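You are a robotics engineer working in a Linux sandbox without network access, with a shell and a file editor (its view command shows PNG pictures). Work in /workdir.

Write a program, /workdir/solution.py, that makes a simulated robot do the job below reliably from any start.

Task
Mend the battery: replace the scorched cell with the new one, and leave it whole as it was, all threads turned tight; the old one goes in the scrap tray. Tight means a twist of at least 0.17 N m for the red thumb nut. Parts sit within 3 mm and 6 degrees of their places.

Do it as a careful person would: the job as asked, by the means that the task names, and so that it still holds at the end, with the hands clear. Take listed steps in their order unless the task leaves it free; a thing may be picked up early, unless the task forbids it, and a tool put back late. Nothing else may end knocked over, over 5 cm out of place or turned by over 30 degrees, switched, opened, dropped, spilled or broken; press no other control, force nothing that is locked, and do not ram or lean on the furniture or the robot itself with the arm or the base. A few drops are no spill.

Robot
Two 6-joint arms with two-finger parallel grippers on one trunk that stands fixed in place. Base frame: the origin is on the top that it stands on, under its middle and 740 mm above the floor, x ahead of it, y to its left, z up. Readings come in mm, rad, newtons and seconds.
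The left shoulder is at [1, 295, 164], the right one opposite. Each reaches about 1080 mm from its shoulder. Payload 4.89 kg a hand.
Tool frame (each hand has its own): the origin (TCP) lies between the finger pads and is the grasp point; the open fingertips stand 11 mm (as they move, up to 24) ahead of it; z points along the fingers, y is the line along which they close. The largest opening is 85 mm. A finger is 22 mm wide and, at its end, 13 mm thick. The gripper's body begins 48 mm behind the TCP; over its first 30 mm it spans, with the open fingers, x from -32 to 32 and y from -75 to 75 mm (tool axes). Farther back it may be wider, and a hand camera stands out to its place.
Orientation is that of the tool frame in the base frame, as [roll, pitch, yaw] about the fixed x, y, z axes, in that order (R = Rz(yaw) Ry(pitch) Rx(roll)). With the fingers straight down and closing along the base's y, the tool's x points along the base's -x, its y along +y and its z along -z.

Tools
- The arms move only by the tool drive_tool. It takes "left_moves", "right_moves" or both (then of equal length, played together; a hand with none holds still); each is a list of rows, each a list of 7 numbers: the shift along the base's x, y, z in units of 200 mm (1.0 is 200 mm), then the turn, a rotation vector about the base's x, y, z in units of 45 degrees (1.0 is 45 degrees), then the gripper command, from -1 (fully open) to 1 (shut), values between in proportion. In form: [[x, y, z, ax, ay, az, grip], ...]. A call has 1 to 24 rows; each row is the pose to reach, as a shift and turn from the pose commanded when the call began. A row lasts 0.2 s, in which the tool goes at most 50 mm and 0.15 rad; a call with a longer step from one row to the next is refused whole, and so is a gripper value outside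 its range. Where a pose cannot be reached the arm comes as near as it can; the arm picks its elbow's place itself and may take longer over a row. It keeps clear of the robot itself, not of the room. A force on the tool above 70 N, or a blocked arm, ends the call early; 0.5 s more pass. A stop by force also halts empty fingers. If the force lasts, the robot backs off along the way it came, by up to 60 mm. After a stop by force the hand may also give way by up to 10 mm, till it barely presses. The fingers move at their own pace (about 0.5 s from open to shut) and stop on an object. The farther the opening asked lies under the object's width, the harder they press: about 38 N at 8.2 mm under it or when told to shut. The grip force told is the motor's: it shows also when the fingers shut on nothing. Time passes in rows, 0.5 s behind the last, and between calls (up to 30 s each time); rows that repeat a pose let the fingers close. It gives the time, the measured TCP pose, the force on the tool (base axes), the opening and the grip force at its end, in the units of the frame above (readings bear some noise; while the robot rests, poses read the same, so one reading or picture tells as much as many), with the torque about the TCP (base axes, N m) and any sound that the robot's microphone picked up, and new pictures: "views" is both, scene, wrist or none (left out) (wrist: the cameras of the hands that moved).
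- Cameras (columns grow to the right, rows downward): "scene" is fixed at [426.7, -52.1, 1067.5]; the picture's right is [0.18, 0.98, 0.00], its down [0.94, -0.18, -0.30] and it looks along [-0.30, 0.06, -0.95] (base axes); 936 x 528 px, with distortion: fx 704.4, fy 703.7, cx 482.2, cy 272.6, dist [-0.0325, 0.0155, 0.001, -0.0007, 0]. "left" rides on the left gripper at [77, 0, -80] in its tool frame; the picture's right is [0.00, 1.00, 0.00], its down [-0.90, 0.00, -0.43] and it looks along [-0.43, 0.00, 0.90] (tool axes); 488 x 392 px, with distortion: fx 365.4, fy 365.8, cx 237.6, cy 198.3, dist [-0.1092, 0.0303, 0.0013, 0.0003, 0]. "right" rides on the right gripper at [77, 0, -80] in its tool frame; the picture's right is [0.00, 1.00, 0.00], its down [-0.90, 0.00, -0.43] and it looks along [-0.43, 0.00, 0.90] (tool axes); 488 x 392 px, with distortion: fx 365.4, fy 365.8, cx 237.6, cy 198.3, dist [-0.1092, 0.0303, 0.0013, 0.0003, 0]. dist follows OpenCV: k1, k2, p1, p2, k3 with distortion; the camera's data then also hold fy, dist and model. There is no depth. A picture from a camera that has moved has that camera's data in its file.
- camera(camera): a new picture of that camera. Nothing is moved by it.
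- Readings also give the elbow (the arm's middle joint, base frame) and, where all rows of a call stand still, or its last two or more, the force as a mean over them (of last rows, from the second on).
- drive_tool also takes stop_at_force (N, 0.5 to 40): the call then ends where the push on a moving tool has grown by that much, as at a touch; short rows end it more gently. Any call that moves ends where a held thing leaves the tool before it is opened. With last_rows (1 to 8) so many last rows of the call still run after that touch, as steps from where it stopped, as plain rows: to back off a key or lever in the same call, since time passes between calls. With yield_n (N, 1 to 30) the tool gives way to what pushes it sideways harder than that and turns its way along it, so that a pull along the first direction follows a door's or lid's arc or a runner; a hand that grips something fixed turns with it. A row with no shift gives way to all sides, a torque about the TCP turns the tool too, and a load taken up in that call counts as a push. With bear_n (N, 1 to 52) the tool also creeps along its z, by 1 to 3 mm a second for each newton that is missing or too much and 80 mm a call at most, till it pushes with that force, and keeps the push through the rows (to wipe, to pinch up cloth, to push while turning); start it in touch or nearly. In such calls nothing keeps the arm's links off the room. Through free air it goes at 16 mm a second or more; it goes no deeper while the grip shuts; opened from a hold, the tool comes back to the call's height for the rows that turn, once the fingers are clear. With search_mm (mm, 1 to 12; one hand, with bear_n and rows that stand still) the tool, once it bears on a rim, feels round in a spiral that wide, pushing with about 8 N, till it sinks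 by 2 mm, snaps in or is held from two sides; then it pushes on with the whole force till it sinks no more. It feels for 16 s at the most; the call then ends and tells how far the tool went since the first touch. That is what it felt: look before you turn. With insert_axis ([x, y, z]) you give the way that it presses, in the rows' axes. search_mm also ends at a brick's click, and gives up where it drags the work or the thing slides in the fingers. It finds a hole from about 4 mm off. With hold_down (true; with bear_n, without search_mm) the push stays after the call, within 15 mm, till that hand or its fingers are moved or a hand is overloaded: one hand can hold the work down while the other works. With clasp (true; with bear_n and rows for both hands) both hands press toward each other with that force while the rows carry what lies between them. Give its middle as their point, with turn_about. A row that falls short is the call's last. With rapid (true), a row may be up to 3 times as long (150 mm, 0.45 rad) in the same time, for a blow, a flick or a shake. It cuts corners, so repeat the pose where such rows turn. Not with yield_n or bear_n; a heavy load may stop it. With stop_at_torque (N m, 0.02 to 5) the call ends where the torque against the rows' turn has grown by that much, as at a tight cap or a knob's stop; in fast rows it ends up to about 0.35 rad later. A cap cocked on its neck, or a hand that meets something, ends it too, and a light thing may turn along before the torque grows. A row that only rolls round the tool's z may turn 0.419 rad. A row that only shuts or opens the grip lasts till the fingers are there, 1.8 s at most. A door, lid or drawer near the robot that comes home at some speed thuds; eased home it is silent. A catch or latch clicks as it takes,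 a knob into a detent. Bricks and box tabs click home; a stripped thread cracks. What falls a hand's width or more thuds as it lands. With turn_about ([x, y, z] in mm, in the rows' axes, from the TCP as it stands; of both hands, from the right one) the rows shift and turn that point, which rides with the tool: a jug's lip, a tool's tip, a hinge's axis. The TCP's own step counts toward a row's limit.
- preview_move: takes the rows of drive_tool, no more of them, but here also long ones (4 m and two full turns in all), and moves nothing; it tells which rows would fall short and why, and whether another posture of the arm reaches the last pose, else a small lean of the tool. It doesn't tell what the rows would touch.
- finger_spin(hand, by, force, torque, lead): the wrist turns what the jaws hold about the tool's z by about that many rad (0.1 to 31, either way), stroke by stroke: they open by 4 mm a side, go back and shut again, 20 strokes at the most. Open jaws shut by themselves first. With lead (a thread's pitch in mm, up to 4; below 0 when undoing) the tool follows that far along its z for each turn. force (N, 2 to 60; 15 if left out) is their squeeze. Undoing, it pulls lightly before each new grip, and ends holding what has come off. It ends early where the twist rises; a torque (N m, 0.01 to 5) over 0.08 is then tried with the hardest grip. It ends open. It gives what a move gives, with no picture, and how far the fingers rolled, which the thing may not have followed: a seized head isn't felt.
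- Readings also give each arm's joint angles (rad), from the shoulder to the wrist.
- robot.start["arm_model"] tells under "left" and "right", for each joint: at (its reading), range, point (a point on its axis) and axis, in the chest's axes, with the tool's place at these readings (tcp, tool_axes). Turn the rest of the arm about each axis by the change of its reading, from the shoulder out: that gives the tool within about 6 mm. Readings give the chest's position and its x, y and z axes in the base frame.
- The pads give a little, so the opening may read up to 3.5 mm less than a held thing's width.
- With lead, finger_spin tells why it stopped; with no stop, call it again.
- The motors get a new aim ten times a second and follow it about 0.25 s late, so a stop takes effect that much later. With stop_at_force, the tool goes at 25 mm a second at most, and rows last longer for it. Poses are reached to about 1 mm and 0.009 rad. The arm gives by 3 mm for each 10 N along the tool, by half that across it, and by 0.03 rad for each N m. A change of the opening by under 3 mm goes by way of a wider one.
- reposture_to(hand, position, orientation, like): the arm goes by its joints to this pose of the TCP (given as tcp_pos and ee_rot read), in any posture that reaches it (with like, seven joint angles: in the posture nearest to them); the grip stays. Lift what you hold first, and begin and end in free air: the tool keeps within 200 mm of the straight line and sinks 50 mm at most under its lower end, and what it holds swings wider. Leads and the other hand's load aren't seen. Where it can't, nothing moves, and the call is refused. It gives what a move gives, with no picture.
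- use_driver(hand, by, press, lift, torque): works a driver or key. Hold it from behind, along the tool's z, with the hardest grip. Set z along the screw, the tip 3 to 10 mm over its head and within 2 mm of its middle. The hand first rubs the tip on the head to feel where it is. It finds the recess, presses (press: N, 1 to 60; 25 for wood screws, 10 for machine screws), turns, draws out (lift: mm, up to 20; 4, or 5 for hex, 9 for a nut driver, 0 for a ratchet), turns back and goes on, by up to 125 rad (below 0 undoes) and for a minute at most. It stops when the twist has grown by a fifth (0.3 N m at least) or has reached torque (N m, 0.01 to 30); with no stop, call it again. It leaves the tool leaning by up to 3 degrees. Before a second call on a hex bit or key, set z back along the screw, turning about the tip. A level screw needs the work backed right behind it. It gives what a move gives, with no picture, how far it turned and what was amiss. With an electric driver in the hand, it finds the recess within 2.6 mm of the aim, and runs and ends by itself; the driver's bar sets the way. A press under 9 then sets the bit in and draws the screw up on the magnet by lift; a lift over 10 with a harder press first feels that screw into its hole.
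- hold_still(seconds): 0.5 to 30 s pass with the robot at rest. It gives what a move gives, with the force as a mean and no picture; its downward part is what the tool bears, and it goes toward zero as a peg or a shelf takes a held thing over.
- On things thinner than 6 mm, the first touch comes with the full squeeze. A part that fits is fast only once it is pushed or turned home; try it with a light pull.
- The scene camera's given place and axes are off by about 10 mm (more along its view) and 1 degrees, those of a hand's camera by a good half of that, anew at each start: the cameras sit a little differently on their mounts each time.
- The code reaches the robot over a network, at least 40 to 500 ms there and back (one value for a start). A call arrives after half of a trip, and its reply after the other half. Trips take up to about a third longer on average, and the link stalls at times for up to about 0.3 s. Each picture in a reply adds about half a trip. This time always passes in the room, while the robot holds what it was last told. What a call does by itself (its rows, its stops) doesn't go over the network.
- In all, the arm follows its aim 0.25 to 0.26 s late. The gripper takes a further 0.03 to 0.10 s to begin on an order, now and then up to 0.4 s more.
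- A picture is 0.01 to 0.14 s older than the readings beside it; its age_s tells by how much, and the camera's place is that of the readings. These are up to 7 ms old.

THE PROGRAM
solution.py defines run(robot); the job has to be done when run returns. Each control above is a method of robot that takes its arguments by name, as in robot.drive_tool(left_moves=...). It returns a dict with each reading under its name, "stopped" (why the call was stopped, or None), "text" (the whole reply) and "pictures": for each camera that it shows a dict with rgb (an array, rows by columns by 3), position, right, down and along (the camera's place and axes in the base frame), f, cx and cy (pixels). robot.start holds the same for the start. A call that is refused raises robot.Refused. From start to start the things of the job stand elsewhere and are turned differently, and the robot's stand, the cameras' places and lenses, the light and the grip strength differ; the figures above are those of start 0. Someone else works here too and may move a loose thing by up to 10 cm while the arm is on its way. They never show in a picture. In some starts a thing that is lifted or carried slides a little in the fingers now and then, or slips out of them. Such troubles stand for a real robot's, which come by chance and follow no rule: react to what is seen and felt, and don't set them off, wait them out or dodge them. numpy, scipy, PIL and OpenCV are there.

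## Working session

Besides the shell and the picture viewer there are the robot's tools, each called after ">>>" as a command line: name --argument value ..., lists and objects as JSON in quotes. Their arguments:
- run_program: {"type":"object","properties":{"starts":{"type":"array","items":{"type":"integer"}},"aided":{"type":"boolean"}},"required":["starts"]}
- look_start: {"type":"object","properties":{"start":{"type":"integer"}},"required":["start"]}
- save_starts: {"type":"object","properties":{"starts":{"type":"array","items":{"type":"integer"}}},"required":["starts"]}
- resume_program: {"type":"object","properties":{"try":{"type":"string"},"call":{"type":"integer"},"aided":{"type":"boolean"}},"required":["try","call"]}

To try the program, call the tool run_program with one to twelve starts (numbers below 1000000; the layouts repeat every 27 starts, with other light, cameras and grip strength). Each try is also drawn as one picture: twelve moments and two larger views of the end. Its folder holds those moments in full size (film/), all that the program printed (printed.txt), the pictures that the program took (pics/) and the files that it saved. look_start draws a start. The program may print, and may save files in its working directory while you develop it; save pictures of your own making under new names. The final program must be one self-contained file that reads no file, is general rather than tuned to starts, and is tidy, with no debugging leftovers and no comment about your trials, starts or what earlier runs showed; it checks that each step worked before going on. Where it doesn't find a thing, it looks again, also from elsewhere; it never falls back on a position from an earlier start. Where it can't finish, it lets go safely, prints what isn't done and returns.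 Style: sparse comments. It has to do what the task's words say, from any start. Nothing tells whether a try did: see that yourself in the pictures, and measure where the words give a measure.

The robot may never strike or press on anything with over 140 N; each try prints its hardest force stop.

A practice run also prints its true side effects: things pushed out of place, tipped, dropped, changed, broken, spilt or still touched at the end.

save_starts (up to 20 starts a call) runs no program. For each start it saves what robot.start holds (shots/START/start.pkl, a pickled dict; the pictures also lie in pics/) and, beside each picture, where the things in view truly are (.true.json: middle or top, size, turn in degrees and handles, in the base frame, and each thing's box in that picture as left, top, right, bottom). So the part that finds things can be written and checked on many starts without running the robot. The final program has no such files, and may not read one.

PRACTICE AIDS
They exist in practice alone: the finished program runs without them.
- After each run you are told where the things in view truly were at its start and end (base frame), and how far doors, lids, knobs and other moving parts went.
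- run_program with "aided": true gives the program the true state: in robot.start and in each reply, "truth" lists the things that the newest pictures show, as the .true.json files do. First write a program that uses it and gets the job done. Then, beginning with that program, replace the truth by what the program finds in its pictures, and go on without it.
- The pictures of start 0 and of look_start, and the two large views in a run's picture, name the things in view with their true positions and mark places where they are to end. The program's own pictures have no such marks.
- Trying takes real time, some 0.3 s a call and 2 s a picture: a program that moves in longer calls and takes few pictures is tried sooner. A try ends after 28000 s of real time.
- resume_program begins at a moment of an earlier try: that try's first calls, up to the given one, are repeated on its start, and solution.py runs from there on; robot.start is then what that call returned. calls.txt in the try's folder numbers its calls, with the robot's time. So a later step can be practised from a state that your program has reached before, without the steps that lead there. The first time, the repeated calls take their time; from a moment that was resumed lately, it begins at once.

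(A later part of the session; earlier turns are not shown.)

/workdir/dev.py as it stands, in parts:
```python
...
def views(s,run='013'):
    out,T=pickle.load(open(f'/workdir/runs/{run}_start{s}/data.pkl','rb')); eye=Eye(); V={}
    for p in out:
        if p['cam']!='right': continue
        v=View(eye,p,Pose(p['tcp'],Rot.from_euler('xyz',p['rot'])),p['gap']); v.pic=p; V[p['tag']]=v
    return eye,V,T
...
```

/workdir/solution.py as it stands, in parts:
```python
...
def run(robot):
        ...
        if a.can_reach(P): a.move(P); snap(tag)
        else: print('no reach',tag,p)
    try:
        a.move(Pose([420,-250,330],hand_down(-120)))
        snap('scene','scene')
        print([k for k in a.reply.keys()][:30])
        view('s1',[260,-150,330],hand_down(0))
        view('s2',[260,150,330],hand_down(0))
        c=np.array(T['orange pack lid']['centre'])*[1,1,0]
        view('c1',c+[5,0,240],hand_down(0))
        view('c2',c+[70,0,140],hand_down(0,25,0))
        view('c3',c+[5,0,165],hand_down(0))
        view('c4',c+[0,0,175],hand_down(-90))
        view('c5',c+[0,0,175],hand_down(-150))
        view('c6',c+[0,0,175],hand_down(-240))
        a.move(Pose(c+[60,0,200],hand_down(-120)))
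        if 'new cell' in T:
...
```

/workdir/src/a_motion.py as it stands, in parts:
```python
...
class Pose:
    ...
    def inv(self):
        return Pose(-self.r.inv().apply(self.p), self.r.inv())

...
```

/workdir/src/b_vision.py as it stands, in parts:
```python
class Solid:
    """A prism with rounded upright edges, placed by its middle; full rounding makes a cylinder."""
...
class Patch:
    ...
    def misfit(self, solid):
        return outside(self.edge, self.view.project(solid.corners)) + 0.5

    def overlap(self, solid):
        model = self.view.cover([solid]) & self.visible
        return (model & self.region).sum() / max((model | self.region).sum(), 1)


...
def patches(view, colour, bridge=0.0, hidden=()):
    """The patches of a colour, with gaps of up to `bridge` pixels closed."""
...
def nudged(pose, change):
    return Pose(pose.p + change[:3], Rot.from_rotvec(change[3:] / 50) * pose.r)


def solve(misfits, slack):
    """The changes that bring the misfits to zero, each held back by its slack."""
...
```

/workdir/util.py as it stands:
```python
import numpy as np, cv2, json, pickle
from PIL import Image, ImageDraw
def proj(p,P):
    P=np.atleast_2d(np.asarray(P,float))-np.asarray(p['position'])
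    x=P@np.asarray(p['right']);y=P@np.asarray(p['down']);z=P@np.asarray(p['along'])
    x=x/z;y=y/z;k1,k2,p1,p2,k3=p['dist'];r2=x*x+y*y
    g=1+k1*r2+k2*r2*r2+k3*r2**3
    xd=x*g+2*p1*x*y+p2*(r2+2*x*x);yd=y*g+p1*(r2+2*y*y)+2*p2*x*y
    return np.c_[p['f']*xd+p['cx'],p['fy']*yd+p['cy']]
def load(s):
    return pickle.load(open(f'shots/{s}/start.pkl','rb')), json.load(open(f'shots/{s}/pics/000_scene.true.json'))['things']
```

View /workdir/v/t.png

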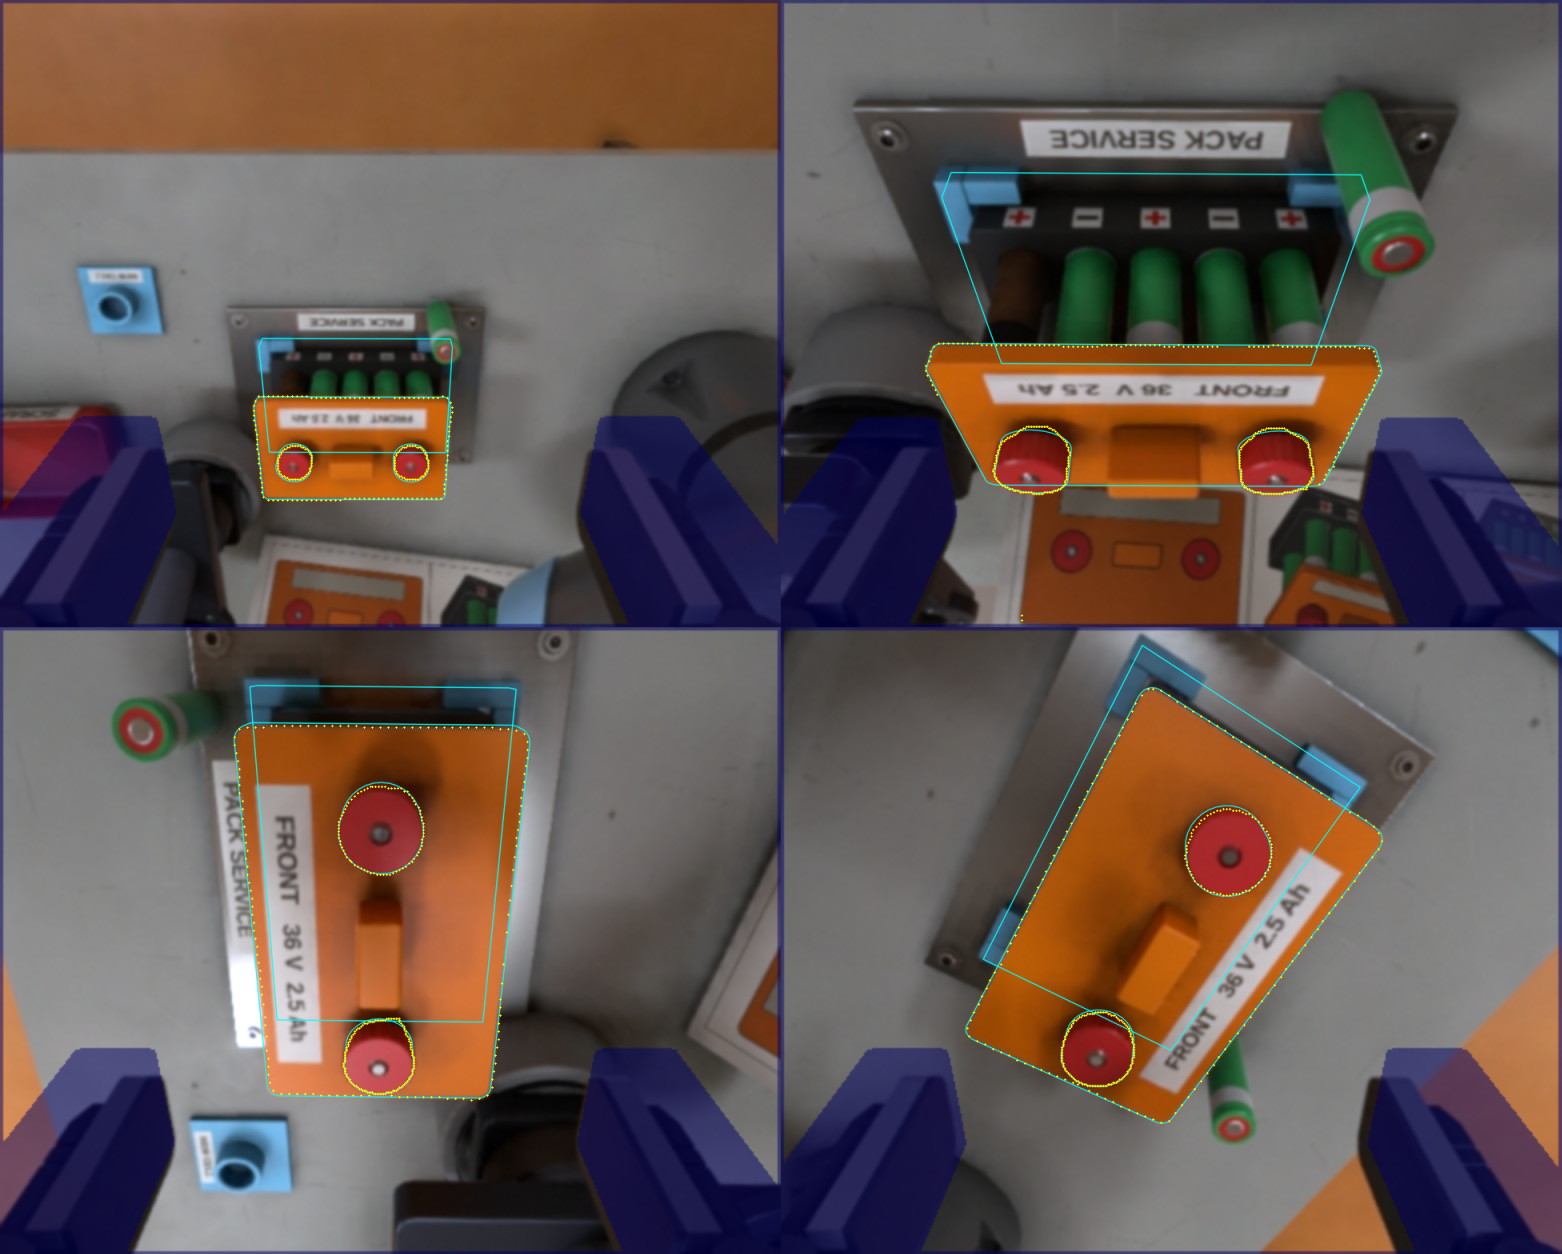

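```bash
cd /workdir; python3 - <<'E'
import pickle,numpy as np
from scipy.spatial.transform import Rotation as Rot
np.set_printoptions(linewidth=200,suppress=True)
for s in (4,23):
    out,T=pickle.load(open(f'runs/013_start{s}/data.pkl','rb'))
    for p in out[1:]:
        R=Rot.from_euler('xyz',p['rot'])
        C=Rot.from_matrix(np.array([p['right'],p['down'],p['along']]).T)
        print(s,p['tag'],p['tcp'],(p['position']-p['tcp']-R.apply([77,0,-80])).round(1),np.degrees((R.inv()*C).as_rotvec()).round(2))
E
```

```text
4 s1 [ 259.6 -148.1  330.4] [-1.  -0.4 -0.5] [-19.98 -19.91  88.4 ]
4 s2 [259.8 152.3 329.5] [-1.  -0.4 -0.6] [-19.96 -19.95  88.34]
4 c1 [  83.2 -130.3  240.4] [-1.3 -0.  -0.3] [-20.06 -19.96  88.36]
4 c2 [ 149.3 -131.1  139.3] [-1.1 -0.5 -0.3] [-20.02 -20.02  88.4 ]
4 c3 [  84.7 -129.6  164.4] [-1.  -0.9 -0.3] [-19.97 -19.95  88.43]
4 c4 [  80.3 -129.8  176.3] [-1.   0.  -0.4] [-19.94 -19.99  88.34]
4 c5 [  80.4 -129.6  174.9] [-1.1 -0.4 -0.4] [-20.03 -20.06  88.41]
4 c6 [  80.4 -130.   174.4] [-1.2 -0.4 -0.3] [-20.08 -19.99  88.32]
4 n1 [ 153.3 -192.1  152. ] [-0.9 -0.4 -0.8] [-19.91 -19.93  88.44]
4 n2 [ 153.2 -192.8  149.8] [-1.4 -0.4 -0.3] [-19.95 -19.95  88.46]
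4 t1 [ 74.  139.2 198.6] [-1.2 -0.2  0. ] [-20.04 -19.91  88.35]
23 s1 [ 259.2 -148.9  330.8] [ 0.8 -1.  -0.4] [-20.04 -20.13  88.4 ]
23 s2 [260.3 149.7 331.5] [ 0.7 -0.9 -0.8] [-20.03 -20.06  88.33]
23 c1 [  84.9 -128.   240.6] [ 0.3 -0.5 -0.5] [-20.16 -19.89  88.4 ]
23 c2 [ 150.8 -129.8  140.2] [ 0.6 -1.  -0.1] [-19.98 -19.96  88.39]
23 c3 [  86.2 -130.4  166.1] [ 1.1 -1.  -0.4] [-20.12 -20.09  88.42]
23 c4 [  79.9 -130.1  175. ] [ 0.9 -1.2 -0.5] [-20.04 -20.    88.28]
23 c5 [  80.5 -129.7  175.2] [ 0.5 -0.7 -0.3] [-19.97 -19.98  88.34]
23 c6 [  80.1 -130.3  174.6] [ 0.6 -1.1 -0.5] [-20.01 -20.05  88.3 ]
23 n1 [226.2  31.1 149.7] [ 0.5 -1.1 -0.5] [-20.03 -20.18  88.28]
23 n2 [224.3  31.  150.3] [ 0.8 -0.8 -0.3] [-20.04 -20.    88.51]
23 t1 [126.5 146.8 200.3] [ 0.7 -1.4 -0. ] [-19.94 -20.13  88.34]
```

```bash
cd /workdir; cat > /tmp/cal.py <<'E'
import sys; sys.path.insert(0,'/workdir')
from dev import *
np.set_printoptions(linewidth=200,suppress=True)
def best(ps,solid): return max(ps,key=lambda p:p.overlap(solid))
for s in (4,18,23,7):
  for mode in (0,1):
    tags=['s1','s2','c1','c3','c4','c5','c6']
    eye,V,T=views(s); c=np.array(T['orange pack lid']['centre'])*[1,1,0]
    tool=lambda v: Pose(v.pic['tcp'],Rot.from_euler('xyz',v.pic['rot']))
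    mount=tool(V['s1']).inv()*V['s1'].given
    if mode:
        for v in V.values(): v.given=tool(v)*mount
    def parts(v):
        return [('orange',Solid((84+v[0],132+v[1],7),4.5+v[2],Pose([0,0,80.5])))]+[('red',Solid((23.7+v[3],23.7+v[3],10.5+v[4]),11.85+v[3]/2,Pose([0,y,94.5-v[4]/2+v[5]]))) for y in (40,-40)]
    P=Pose(c); t=time.time(); seen=[]
    sl=[8,8,8,1,1,1,30,30,0,0,0,10]+[3]*6
    def mis(x):
        eye.fix=nudged(Pose([0,0,0]),x[:6]); Q=nudged(P,x[6:12]); so=[b.at(Q) for _,b in parts(x[12:])]
        return np.concatenate([p.misfit(so[i]) for i,p in seen])
    for rnd in range(2):
        seen=[]
        for g in tags:
            for i,(col,so) in enumerate(parts(np.zeros(6))[:1+2*rnd]):
                so=so.at(Q if rnd else P); p=best(patches(V[g],col),so)
                if p.overlap(so)>0.5: seen.append((i,p))
        x=solve(mis,sl if rnd else sl[:12]+[0]*6); r=mis(x); Q=nudged(P,x[6:12])
    print(s,mode,len(seen),x.round(2)[[0,1,2,3,4,5,6,7,11,12,13,14,15,16,17]],np.abs(r).mean().round(3),round(time.time()-t,1))
E
python3 /tmp/cal.py
```

```text
4 0 20 [ 0.6  -3.99 -6.49 -0.16  0.13 -0.18 -1.04 -0.63  0.    0.56  1.05  0.07  0.29 -0.84 -0.37] 0.584 1.1
4 1 20 [ 0.42 -4.77 -6.5  -0.21  0.06 -0.29 -0.11 -0.14  0.1   0.33  0.75  0.12  0.26 -0.94 -0.52] 0.562 1.0
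18 0 21 [ -1.47   3.81 -12.08   0.09   0.34   0.14  -0.87  -0.93  -0.1    0.41   0.6    0.21   0.23  -1.6   -0.45] 0.522 1.2
18 1 21 [ -2.52   3.31 -12.46   0.13   0.34   0.11  -0.09  -0.08  -0.11   0.39   0.43   0.24   0.19  -1.58  -0.47] 0.527 1.2
23 0 20 [ 1.52  4.27  5.56  0.33  0.38  0.35  0.5  -0.96  0.04  0.23  0.58 -0.14  0.3  -1.35 -0.28] 0.53 1.2
23 1 20 [ 0.83  4.66  6.08  0.32  0.37  0.27 -0.09  0.06  0.04  0.1   0.47 -0.13  0.29 -1.34 -0.4 ] 0.543 1.0
7 0 20 [ 0.22 -3.38  1.71 -0.11 -0.22 -0.02 -0.15 -0.73 -0.05  0.31  0.53  0.28  0.16 -1.01 -0.39] 0.528 1.0
7 1 20 [-0.66 -2.95  1.74 -0.03 -0.24 -0.13 -0.11  0.03 -0.04  0.27  0.41  0.32  0.16 -1.08 -0.36] 0.539 1.1
```

```bash
cd /workdir
tail -42 runs/008_start0/solution.py | cut -c1-190; echo ------; tail -52 runs/012_start0/solution.py | cut -c1-190; grep -n -i -A3 "search\|bear" runs/012_start0/printed.txt | cut -c1-420 | head -20
```

```text
        for j in range(n):
            z=sign*0.21/200*j; z1=z+sign*0.21/200
            rows+=[[0,0,z,0,0,0,G(grip)]]
            rows+=[[0,0,z1,0,0,S*f/u,G(grip)] for f in (.25,.5,.75,1,1)]
            rows+=[[0,0,z1,0,0,S/u,G(32)]]
            rows+=[[0,0,z1,0,0,S*f/u,G(32)] for f in (.7,.4,.1,0)]
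        s.last=s.r.drive_tool(**{h+'_moves':rows}); s.g[h]=G(32); assert not s.last['stopped']; s.cmd[h]=(s.cmd[h][0]+[0,0,z1*200],s.cmd[h][1])
def run(robot):
    a=A(robot);h='right'
    a.exact(h,[130,-120,116.],down(-128),gap=33)
    a.go(h,gap=18,hold=0)
    assert not a.go(h,[130,-120,140],step=4,stop_at_force=2.5)
    a.go(h,[260,-160,140],down(-90))
    a.go(h,[260,-160,32])
    a.go(h,[260,-160,20],step=2,stop_at_force=3)
    a.go(h,gap=36,hold=0)
    a.go(h,[260,-160,80]); a.pic(h)
    a.go(h,[260,-160,150])
    a.go(h,[130,-40,150],down(-128))
    a.exact(h,[130,-40,110],gap=33,step=15)
    for i in range(16): a.strokes(h,1)
    a.show(h)
    a.go(h,gap=18,hold=0)
    assert not a.go(h,[130,-40,140],step=4,stop_at_force=2.5)
    a.go(h,[260,-100,140],down(-90))
    a.go(h,[260,-100,32])
    a.go(h,[260,-100,20],step=2,stop_at_force=3)
    a.go(h,gap=36,hold=0)
    a.go(h,[260,-100,150])
    a.go(h,[130,-80,150],down(-90),gap=30); a.pic(h)
    a.exact(h,[130,-80,111],step=15)
    a.go(h,gap=5,hold=0); a.pic(h)
    assert not a.go(h,[130,-80,150],step=4,stop_at_force=4); a.still(h,1); a.pic(h)
    a.go(h,[240,20,150]); 
    a.go(h,[240,20,42]); 
    a.go(h,[240,20,25],step=2,stop_at_force=3)
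    a.go(h,gap=40,hold=0)
    a.go(h,[240,20,150],gap=85); a.pic(h)
    a.go(h,[130,-80,150]); a.pic(h)
    a.go(h,[130,-60,135],down(0)); a.pic(h)
    a.go(h,[200,-60,110],down(0,30)); a.pic(h)
    a.go(h,[154,-32,135],down(-20)); a.pic(h)
------
        s.go(h,p,R,**k)
        for i in range(2):
            e=np.array(p)-s.pose(h)[0]
            if np.linalg.norm(e)<0.6: break
            s.go(h,s.cmd[h][0]+e)
    def strokes(s,h,sign,n=2,S=76,grip=18):
        u=np.pi/4; S=np.radians(S)*sign; rows=[]
        for j in range(n):
            z=sign*0.21/200*j; z1=z+sign*0.21/200
            rows+=[[0,0,z,0,0,0,G(grip)]]
            rows+=[[0,0,z1,0,0,S*f/u,G(grip)] for f in (.25,.5,.75,1,1)]
            rows+=[[0,0,z1,0,0,S/u,G(32)]]
            rows+=[[0,0,z1,0,0,S*f/u,G(32)] for f in (.7,.4,.1,0)]
        s.last=s.r.drive_tool(**{h+'_moves':rows}); s.g[h]=G(32); assert not s.last['stopped']; s.cmd[h]=(s.cmd[h][0]+[0,0,z1*200],s.cmd[h][1])
def run(robot):
    a=A(robot);h='right'; a.g[h]=G(5); a.cmd[h]=(a.cmd[h][0],down(-90))
    a.go(h,a.cmd[h][0]-[0,0,35],step=2,stop_at_force=3)
    if a.pose(h)[0][2]>120: a.go(h,bear_n=8,search_mm=5)
    a.go(h,gap=30,hold=0)
    a.go(h,a.cmd[h][0]*[1,1,0]+[0,0,150])
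    a.go(h,[259,-160,150],down(-52),gap=36)
    a.exact(h,[259,-160,26]); a.go(h,gap=16,hold=0)
    a.go(h,[259,-160,150]); a.go(h,[130,-120,140]); r=a.pic(h,('nut','holder'))
    t={t['name']:t for t in r['truth']}
    n=min([t for t in r['truth'] if 'nut' in t['name']],key=lambda t:-t['centre'][2])
    d=np.array(n['centre'])-a.pose(h)[0]; c=np.array(t['cell holder']['centre'])*[1,1,0]+[0,-40,98]-d
    for off in ([2,0],[0,1],[-1,-2.5],[0,0]):
        a.exact(h,c+[*off,15])
        print('OFF',off)
        a.go(h,a.cmd[h][0]-[0,0,19],step=2,stop_at_force=3)
        if a.pose(h)[0][2]>c[2]+3: a.go(h,bear_n=8,search_mm=5)
        if off!=[0,0]: a.go(h,a.cmd[h][0]*[1,1,0]+[0,0,c[2]+15],step=4,stop_at_force=4)
    a.go(h,gap=32,hold=0); a.pic(h,('nut','holder'))
    print('SCREW')
    z0=a.cmd[h][0][2]
    for i in range(11):
        a.strokes(h,-1,grip=21)
        if i%3==0: a.pic(h,('nut',))
    a.pic(h,('nut',))
    print('LAST')
    for i in range(10):
        a.go(h,gap=21.5,hold=0)
        st=a.go(h,a.cmd[h][0]-[0,0,.21],down(-128),turn=0.15,hold=3,stop_at_torque=0.08)
        if st: break
        a.go(h,gap=32,hold=0); a.go(h,R=down(-52),turn=0.4)
    a.sync(h); a.still(h); a.pic(h,('nut',))
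    a.go(h,gap=32,hold=0); a.go(h,R=down(-52),turn=0.4); a.go(h,gap=0,hold=0); a.still(h); 
    print('RAMP')
    for k in range(1,20):
        a.go(h,R=down(-52-3*k),hold=4)
        if abs(a.last[h+'_wrist_torque'][2])>0.4: break
    a.pic(h,('nut',))
2:go [131.3 -78.6 133.9] r t 496.4 [127.9 -78.8 113.9] yaw -89.9 z [0.011 0.009] F [1.6, 0.1, -0.3] T [0.02, 0.0, -0.03] gap 13.9 34.1 | stopped in row 2 (right hand): it sank and bears again, or is held from two sides; the com the right tool went since the first touch: [-3.5, -0.4, 0.1]
3-go [127.9 -78.8 113.9] r t 497.4 [127.9 -78.8 113.9] yaw -89.9 z [0.011 0.009] F [0.1, 1.0, -0.2] T [-0.03, -0.01, -0.02] gap 30.0 0.1 | 
4-go [127.9 -78.8 150. ] r t 498.3 [127.5 -80.1 148.8] yaw -89.9 z [0.011 0.009] F [0.0, -1.0, 0.6] T [0.01, 0.0, 0.04] gap 30.0 0.1 | 
5-go [ 259. -160.  150.] r t 500.1 [ 259.4 -160.4  150.1] yaw -51.9 z [0.005 0.013] F [0.0, 0.8, 0.3] T [-0.01, 0.01, 0.01] gap 36.2 0.0 | 
--
18:go [ 130.5 -120.6  126.1] r t 516.8 [ 129.5 -120.1  114.7] yaw -51.8 z [-0.003  0.01 ] F [0.2, 0.2, -0.8] T [-0.06, -0.01, 0.02] gap 24.4 33.5 | stopped in row 2 (right hand): it sank and bears again, or is held from two sides; the com the right tool went since the first touch: [-1.1, 0.3, -11.0]
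19-go [ 129.5 -120.1  129.9] r t 517.8 [ 129.4 -120.   114.7] yaw -51.8 z [-0.005  0.009] F [-0.3, -2.3, 0.4] T [-0.04, 0.05, 0.0] gap 24.1 33.1 | stopped in row 2 (right hand): the force on the tool changed by as much as was asked; the 
20-go [ 129.1 -118.7  129.9] r t 518.7 [ 129.7 -118.   129.6] yaw -51.8 z [-0.005  0.012] F [-0.1, -0.2, -0.2] T [-0.01, 0.0, 0.02] gap 24.1 33.0 | 
21-go [ 128.5 -119.4  130.2] r t 519.7 [ 129.3 -119.   129.5] yaw -51.8 z [-0.005  0.012] F [0.1, -0.1, 0.3] T [0.01, 0.0, 0.0] gap 24.1 33.6 | 
--
29:go [ 128.7 -121.2  125.8] r t 530.7 [ 130.  -121.5  114.9] yaw -51.8 z [-0.008  0.011] F [0.6, 0.8, 0.1] T [-0.03, 0.03, -0.01] gap 24.1 32.9 | stopped in row 2 (right hand): it sank and bears again, or is held from two sides; the com the right tool went since the first touch: [1.4, -0.4, -10.9]
30-go [ 130.  -121.5  129.9] r t 531.6 [ 130.  -121.5  115. ] yaw -51.8 z [-0.007  0.012] F [0.1, -0.9, -0.4] T [0.01, 0.06, -0.01] gap 24.1 32.7 | stopped in row 2 (right hand): the force on the tool changed by as much as was asked; the 
31-go [ 129.1 -119.7  129.9] r t 532.6 [ 128.4 -119.5  129.8] yaw -51.8 z [-0.007  0.012] F [0.3, 0.2, -0.8] T [0.01, -0.05, -0.01] gap 24.1 33.1 | 
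32-go [ 129.8 -119.9  130. ] r t 533.6 [ 129.5 -120.   129.8] yaw -51.8 z [-0.007  0.012] F [0.5, 0.3, -0.4] T [0.0, 0.0, -0.02] gap 24.1 32.7 | 
--
35:go [ 129.3 -119.9  125.1] r t 541.8 [ 129.3 -119.4  114.9] yaw -51.9 z [-0.003  0.009] F [0.2, -1.2, 0.1] T [0.03, 0.0, 0.04] gap 24.1 33.0 | stopped in row 2 (right hand): it sank and bears again, or is held from two sides; the com the right tool went since the first touch: [-0.2, 1.1, -0.1]
36-go [ 129.3 -119.4  114.9] r t 542.8 [ 129.3 -119.4  114.8] yaw -51.9 z [-0.003  0.009] F [-0.5, 0.2, -0.1] T [0.03, 0.01, 0.03] gap 31.9 0.1 | 
37-  pic right [('red thumb', [129.0, -119.0, 98.0], 174.0, 0), ('red thumb', [261.0, -100.0, 8.0], 49.0, 0), ('cell hold', [129.0, -79.0, 54.0], 90.0, 0)]
38-SCREW
```

```bash
cd /workdir; cat base.py | cut -c1-200 | head -70; python3 - <<'E'
from util import *
for s in (0,4,25,6):
    for t in load(s)[1]:
        if 'cell' not in t['name'] and 'nut' not in t['name'] and 'lid' not in t['name']: print(s,t['name'],t.get('centre') or t.get('top'),t['size'],t['yaw'])
E
```

```text
import numpy as np, time
from scipy.spatial.transform import Rotation as Rot

def down(yaw, tilt=0):
    return Rot.from_euler('z', yaw, degrees=True)*Rot.from_euler('y', tilt, degrees=True)*Rot.from_euler('x', 180, degrees=True)
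def G(gap): return float(np.clip(1-2*gap/85,-1,1))
class A:
    def __init__(s, robot):
        s.r=robot; s.n=0; s.t0=robot.start['time_s']; s.last=robot.start; s.cmd={h:s.pose(h) for h in('left','right')}; s.g={'left':-1,'right':-1}
    def pose(s,h):
        return np.array(s.last[h+'_tcp_pos']), Rot.from_euler('xyz', s.last[h+'_ee_rot'])
    def show(s,h,tag=''):
        l=s.last;p,R=s.pose(h);m=R.as_matrix()
        extra=[x for x in l['text'].split('\n') if not x.startswith(('left_','right_','chest','time_s','right joints','left joints'))]
        extra=[x[:110] for x in extra if not x.startswith('stopped in')]; print(tag,h[0],'t',l['time_s'],p,'yaw %.1f'%np.degrees(np.arctan2(m[1,0],m[0,0])),'z',np.round(m[:2,2],3),'F',l[h+'_contact_fo
    def sync(s,h): s.cmd[h]=s.pose(h)
    def go(s,h,p=None,R=None,gap=None,step=40,hold=1,turn=0.14,**k):
        p0,R0=s.cmd[h]
        p=p0 if p is None else np.array(p,float); R=R0 if R is None else R
        if gap is not None: s.g[h]=G(gap)
        d=p-p0; rv=(R*R0.inv()).as_rotvec()
        n=int(max(np.linalg.norm(d)/step,np.linalg.norm(rv)/turn))+1
        fr=[i/n for i in range(1,n+1)]+[1]*hold; f0=0
        for c in range(0,len(fr),24):
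            s.n+=1
            if s.n>160 or s.last['time_s']-s.t0>400: raise RuntimeError('budget')
            part=fr[c:c+24]
            rows=[[*(d*(f-f0)/200),*(rv*(f-f0)/(np.pi/4)),s.g[h]] for f in part]; f0=part[-1]
            s.last=s.r.drive_tool(**{h+'_moves':rows},**k)
            if s.last['stopped']: break
        s.cmd[h]=(p,R)
        if s.last['stopped'] or 'bear_n' in k: s.cmd[h]=(s.pose(h)[0],R)
        s.show(h,'go %s'%np.round(p,1))
        if s.last['stopped'] and not k: raise RuntimeError('unexpected stop')
        return s.last['stopped']
    def still(s,h,t=0.5):
        s.last=s.r.hold_still(seconds=t); s.show(h,'still')
    def spin(s,h,**k):
        s.last=s.r.finger_spin(hand=h,**k); s.show(h,'spin %s'%k); s.sync(h)
    def pic(s,c,names=('nut','lid','new','scorched','holder')):
        r=s.r.camera(camera=c)
        print('  pic',c,[(t['name'][:9],t.get('centre'),t['yaw'],t.get('tilt')) for t in r.get('truth',[]) if any(n in t['name'] for n in names)])
        return r
    def exact(s,h,p,R=None,**k):
        s.go(h,p,R,**k)
        for i in range(2):
            e=np.array(p)-s.pose(h)[0]
            if np.linalg.norm(e)<0.6: break
            s.go(h,s.cmd[h][0]+e)
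    def strokes(s,h,sign,n=2,S=76,grip=18):
        u=np.pi/4; S=np.radians(S)*sign; rows=[]
        for j in range(n):
            z=sign*0.21/200*j; z1=z+sign*0.21/200
            rows+=[[0,0,z,0,0,0,G(grip)]]
            rows+=[[0,0,z1,0,0,S*f/u,G(grip)] for f in (.25,.5,.75,1,1)]
            rows+=[[0,0,z1,0,0,S/u,G(32)]]
            rows+=[[0,0,z1,0,0,S*f/u,G(32)] for f in (.7,.4,.1,0)]
        s.last=s.r.drive_tool(**{h+'_moves':rows}); s.g[h]=G(32); assert not s.last['stopped']; s.cmd[h]=(s.cmd[h][0]+[0,0,z1*200],s.cmd[h][1])
0 scrap tray [28.0, 147.0, 4.0] [120.0, 90.0] -79.0
4 scrap tray [14.0, 138.0, 4.0] [120.0, 90.0] 92.0
25 scrap tray [87.0, 142.0, 4.0] [120.0, 90.0] 78.0
6 scrap tray [11.0, 225.0, 4.0] [120.0, 90.0] 104.0
6 green sample tube [245.0, 563.0, 42.0] [26.0, 26.0, 75.0] 90.0
6 purple sample tube [245.0, 619.0, 42.0] [26.0, 26.0, 75.0] 90.0
6 red sample tube [245.0, 675.0, 42.0] [26.0, 26.0, 75.0] 90.0
```

```bash
cd /workdir; head -8 runs/013_start4/calls.txt | cut -c1-420; python3 - <<'E'
import pickle
from PIL import Image
for s in (4,23,7,18):
    out,T=pickle.load(open(f'runs/013_start{s}/data.pkl','rb'))
    print(s,[(k,v.get('centre'),v['size'],v.get('tilt'),v.get('foot_top_z')) for k,v in T.items() if 'tube' in k or 'leaf' in k or 'reel' in k])
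W=Image.new('RGB',(1500,600))
for i,f in enumerate(['runs/013_start23/pics/000_scene.png','runs/013_start23/pics/005_scene.png']):
    W.paste(Image.open(f).crop((561,150,936,450)).resize((750,600),Image.LANCZOS),(750*i,0))
W.save('v/t.png')
E
```

```text
1 4.2 s drive_tool
2 8.3 s drive_tool
3 11.0 s drive_tool
4 11.1 s camera
5 11.2 s preview_move
6 15.2 s drive_tool
7 15.2 s camera
8 15.3 s preview_move
4 [('green sample tube', [194.0, 430.0, 42.0], [26.0, 26.0, 75.0], 35, [3.0, 82.0]), ('purple sample tube', [196.0, 472.0, 43.0], [26.0, 26.0, 75.0], 5, [4.0, 82.0]), ('battery pack leaflet', [-209.0, -231.0, 133.0], [420.0, 193.0, 265.0], 0, [0.0, 265.0]), ('blue filament reel', [-300.0, 320.0, 31.0], [190.0, 190.0, 62.0], 0, [0.0, 62.0])]
23 [('green sample tube', [194.0, 430.0, 42.0], [26.0, 26.0, 75.0], 35, [3.0, 82.0]), ('purple sample tube', [196.0, 472.0, 43.0], [26.0, 26.0, 75.0], 4, [4.0, 81.0]), ('battery pack leaflet', [-232.0, -133.0, 133.0], [420.0, 193.0, 265.0], 0, [0.0, 265.0])]
7 [('green sample tube', [245.0, 463.0, 42.0], [26.0, 26.0, 75.0], 0, [5.0, 80.0]), ('battery pack leaflet', [-197.0, -156.0, 133.0], [420.0, 193.0, 265.0], 0, [0.0, 265.0]), ('purple sample tube', [245.0, 519.0, 42.0], [26.0, 26.0, 75.0], 0, [5.0, 80.0])]
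18 [('green sample tube', [245.0, 563.0, 42.0], [26.0, 26.0, 75.0], 0, [5.0, 80.0]), ('purple sample tube', [245.0, 619.0, 42.0], [26.0, 26.0, 75.0], 0, [5.0, 80.0]), ('red sample tube', [245.0, 675.0, 42.0], [26.0, 26.0, 75.0], 0, [5.0, 80.0]), ('yellow sample tube', [245.0, 787.0, 42.0], [26.0, 26.0, 75.0], 0, [5.0, 80.0]), ('blue sample tube', [245.0, 731.0, 42.0], [26.0, 26.0, 75.0], 0, [5.0, 80.0]), ('battery pack leaflet', [-173.0, 60.0, 133.0], [420.0, 193.0, 265.0], 0, [0.0, 265.0])]
```

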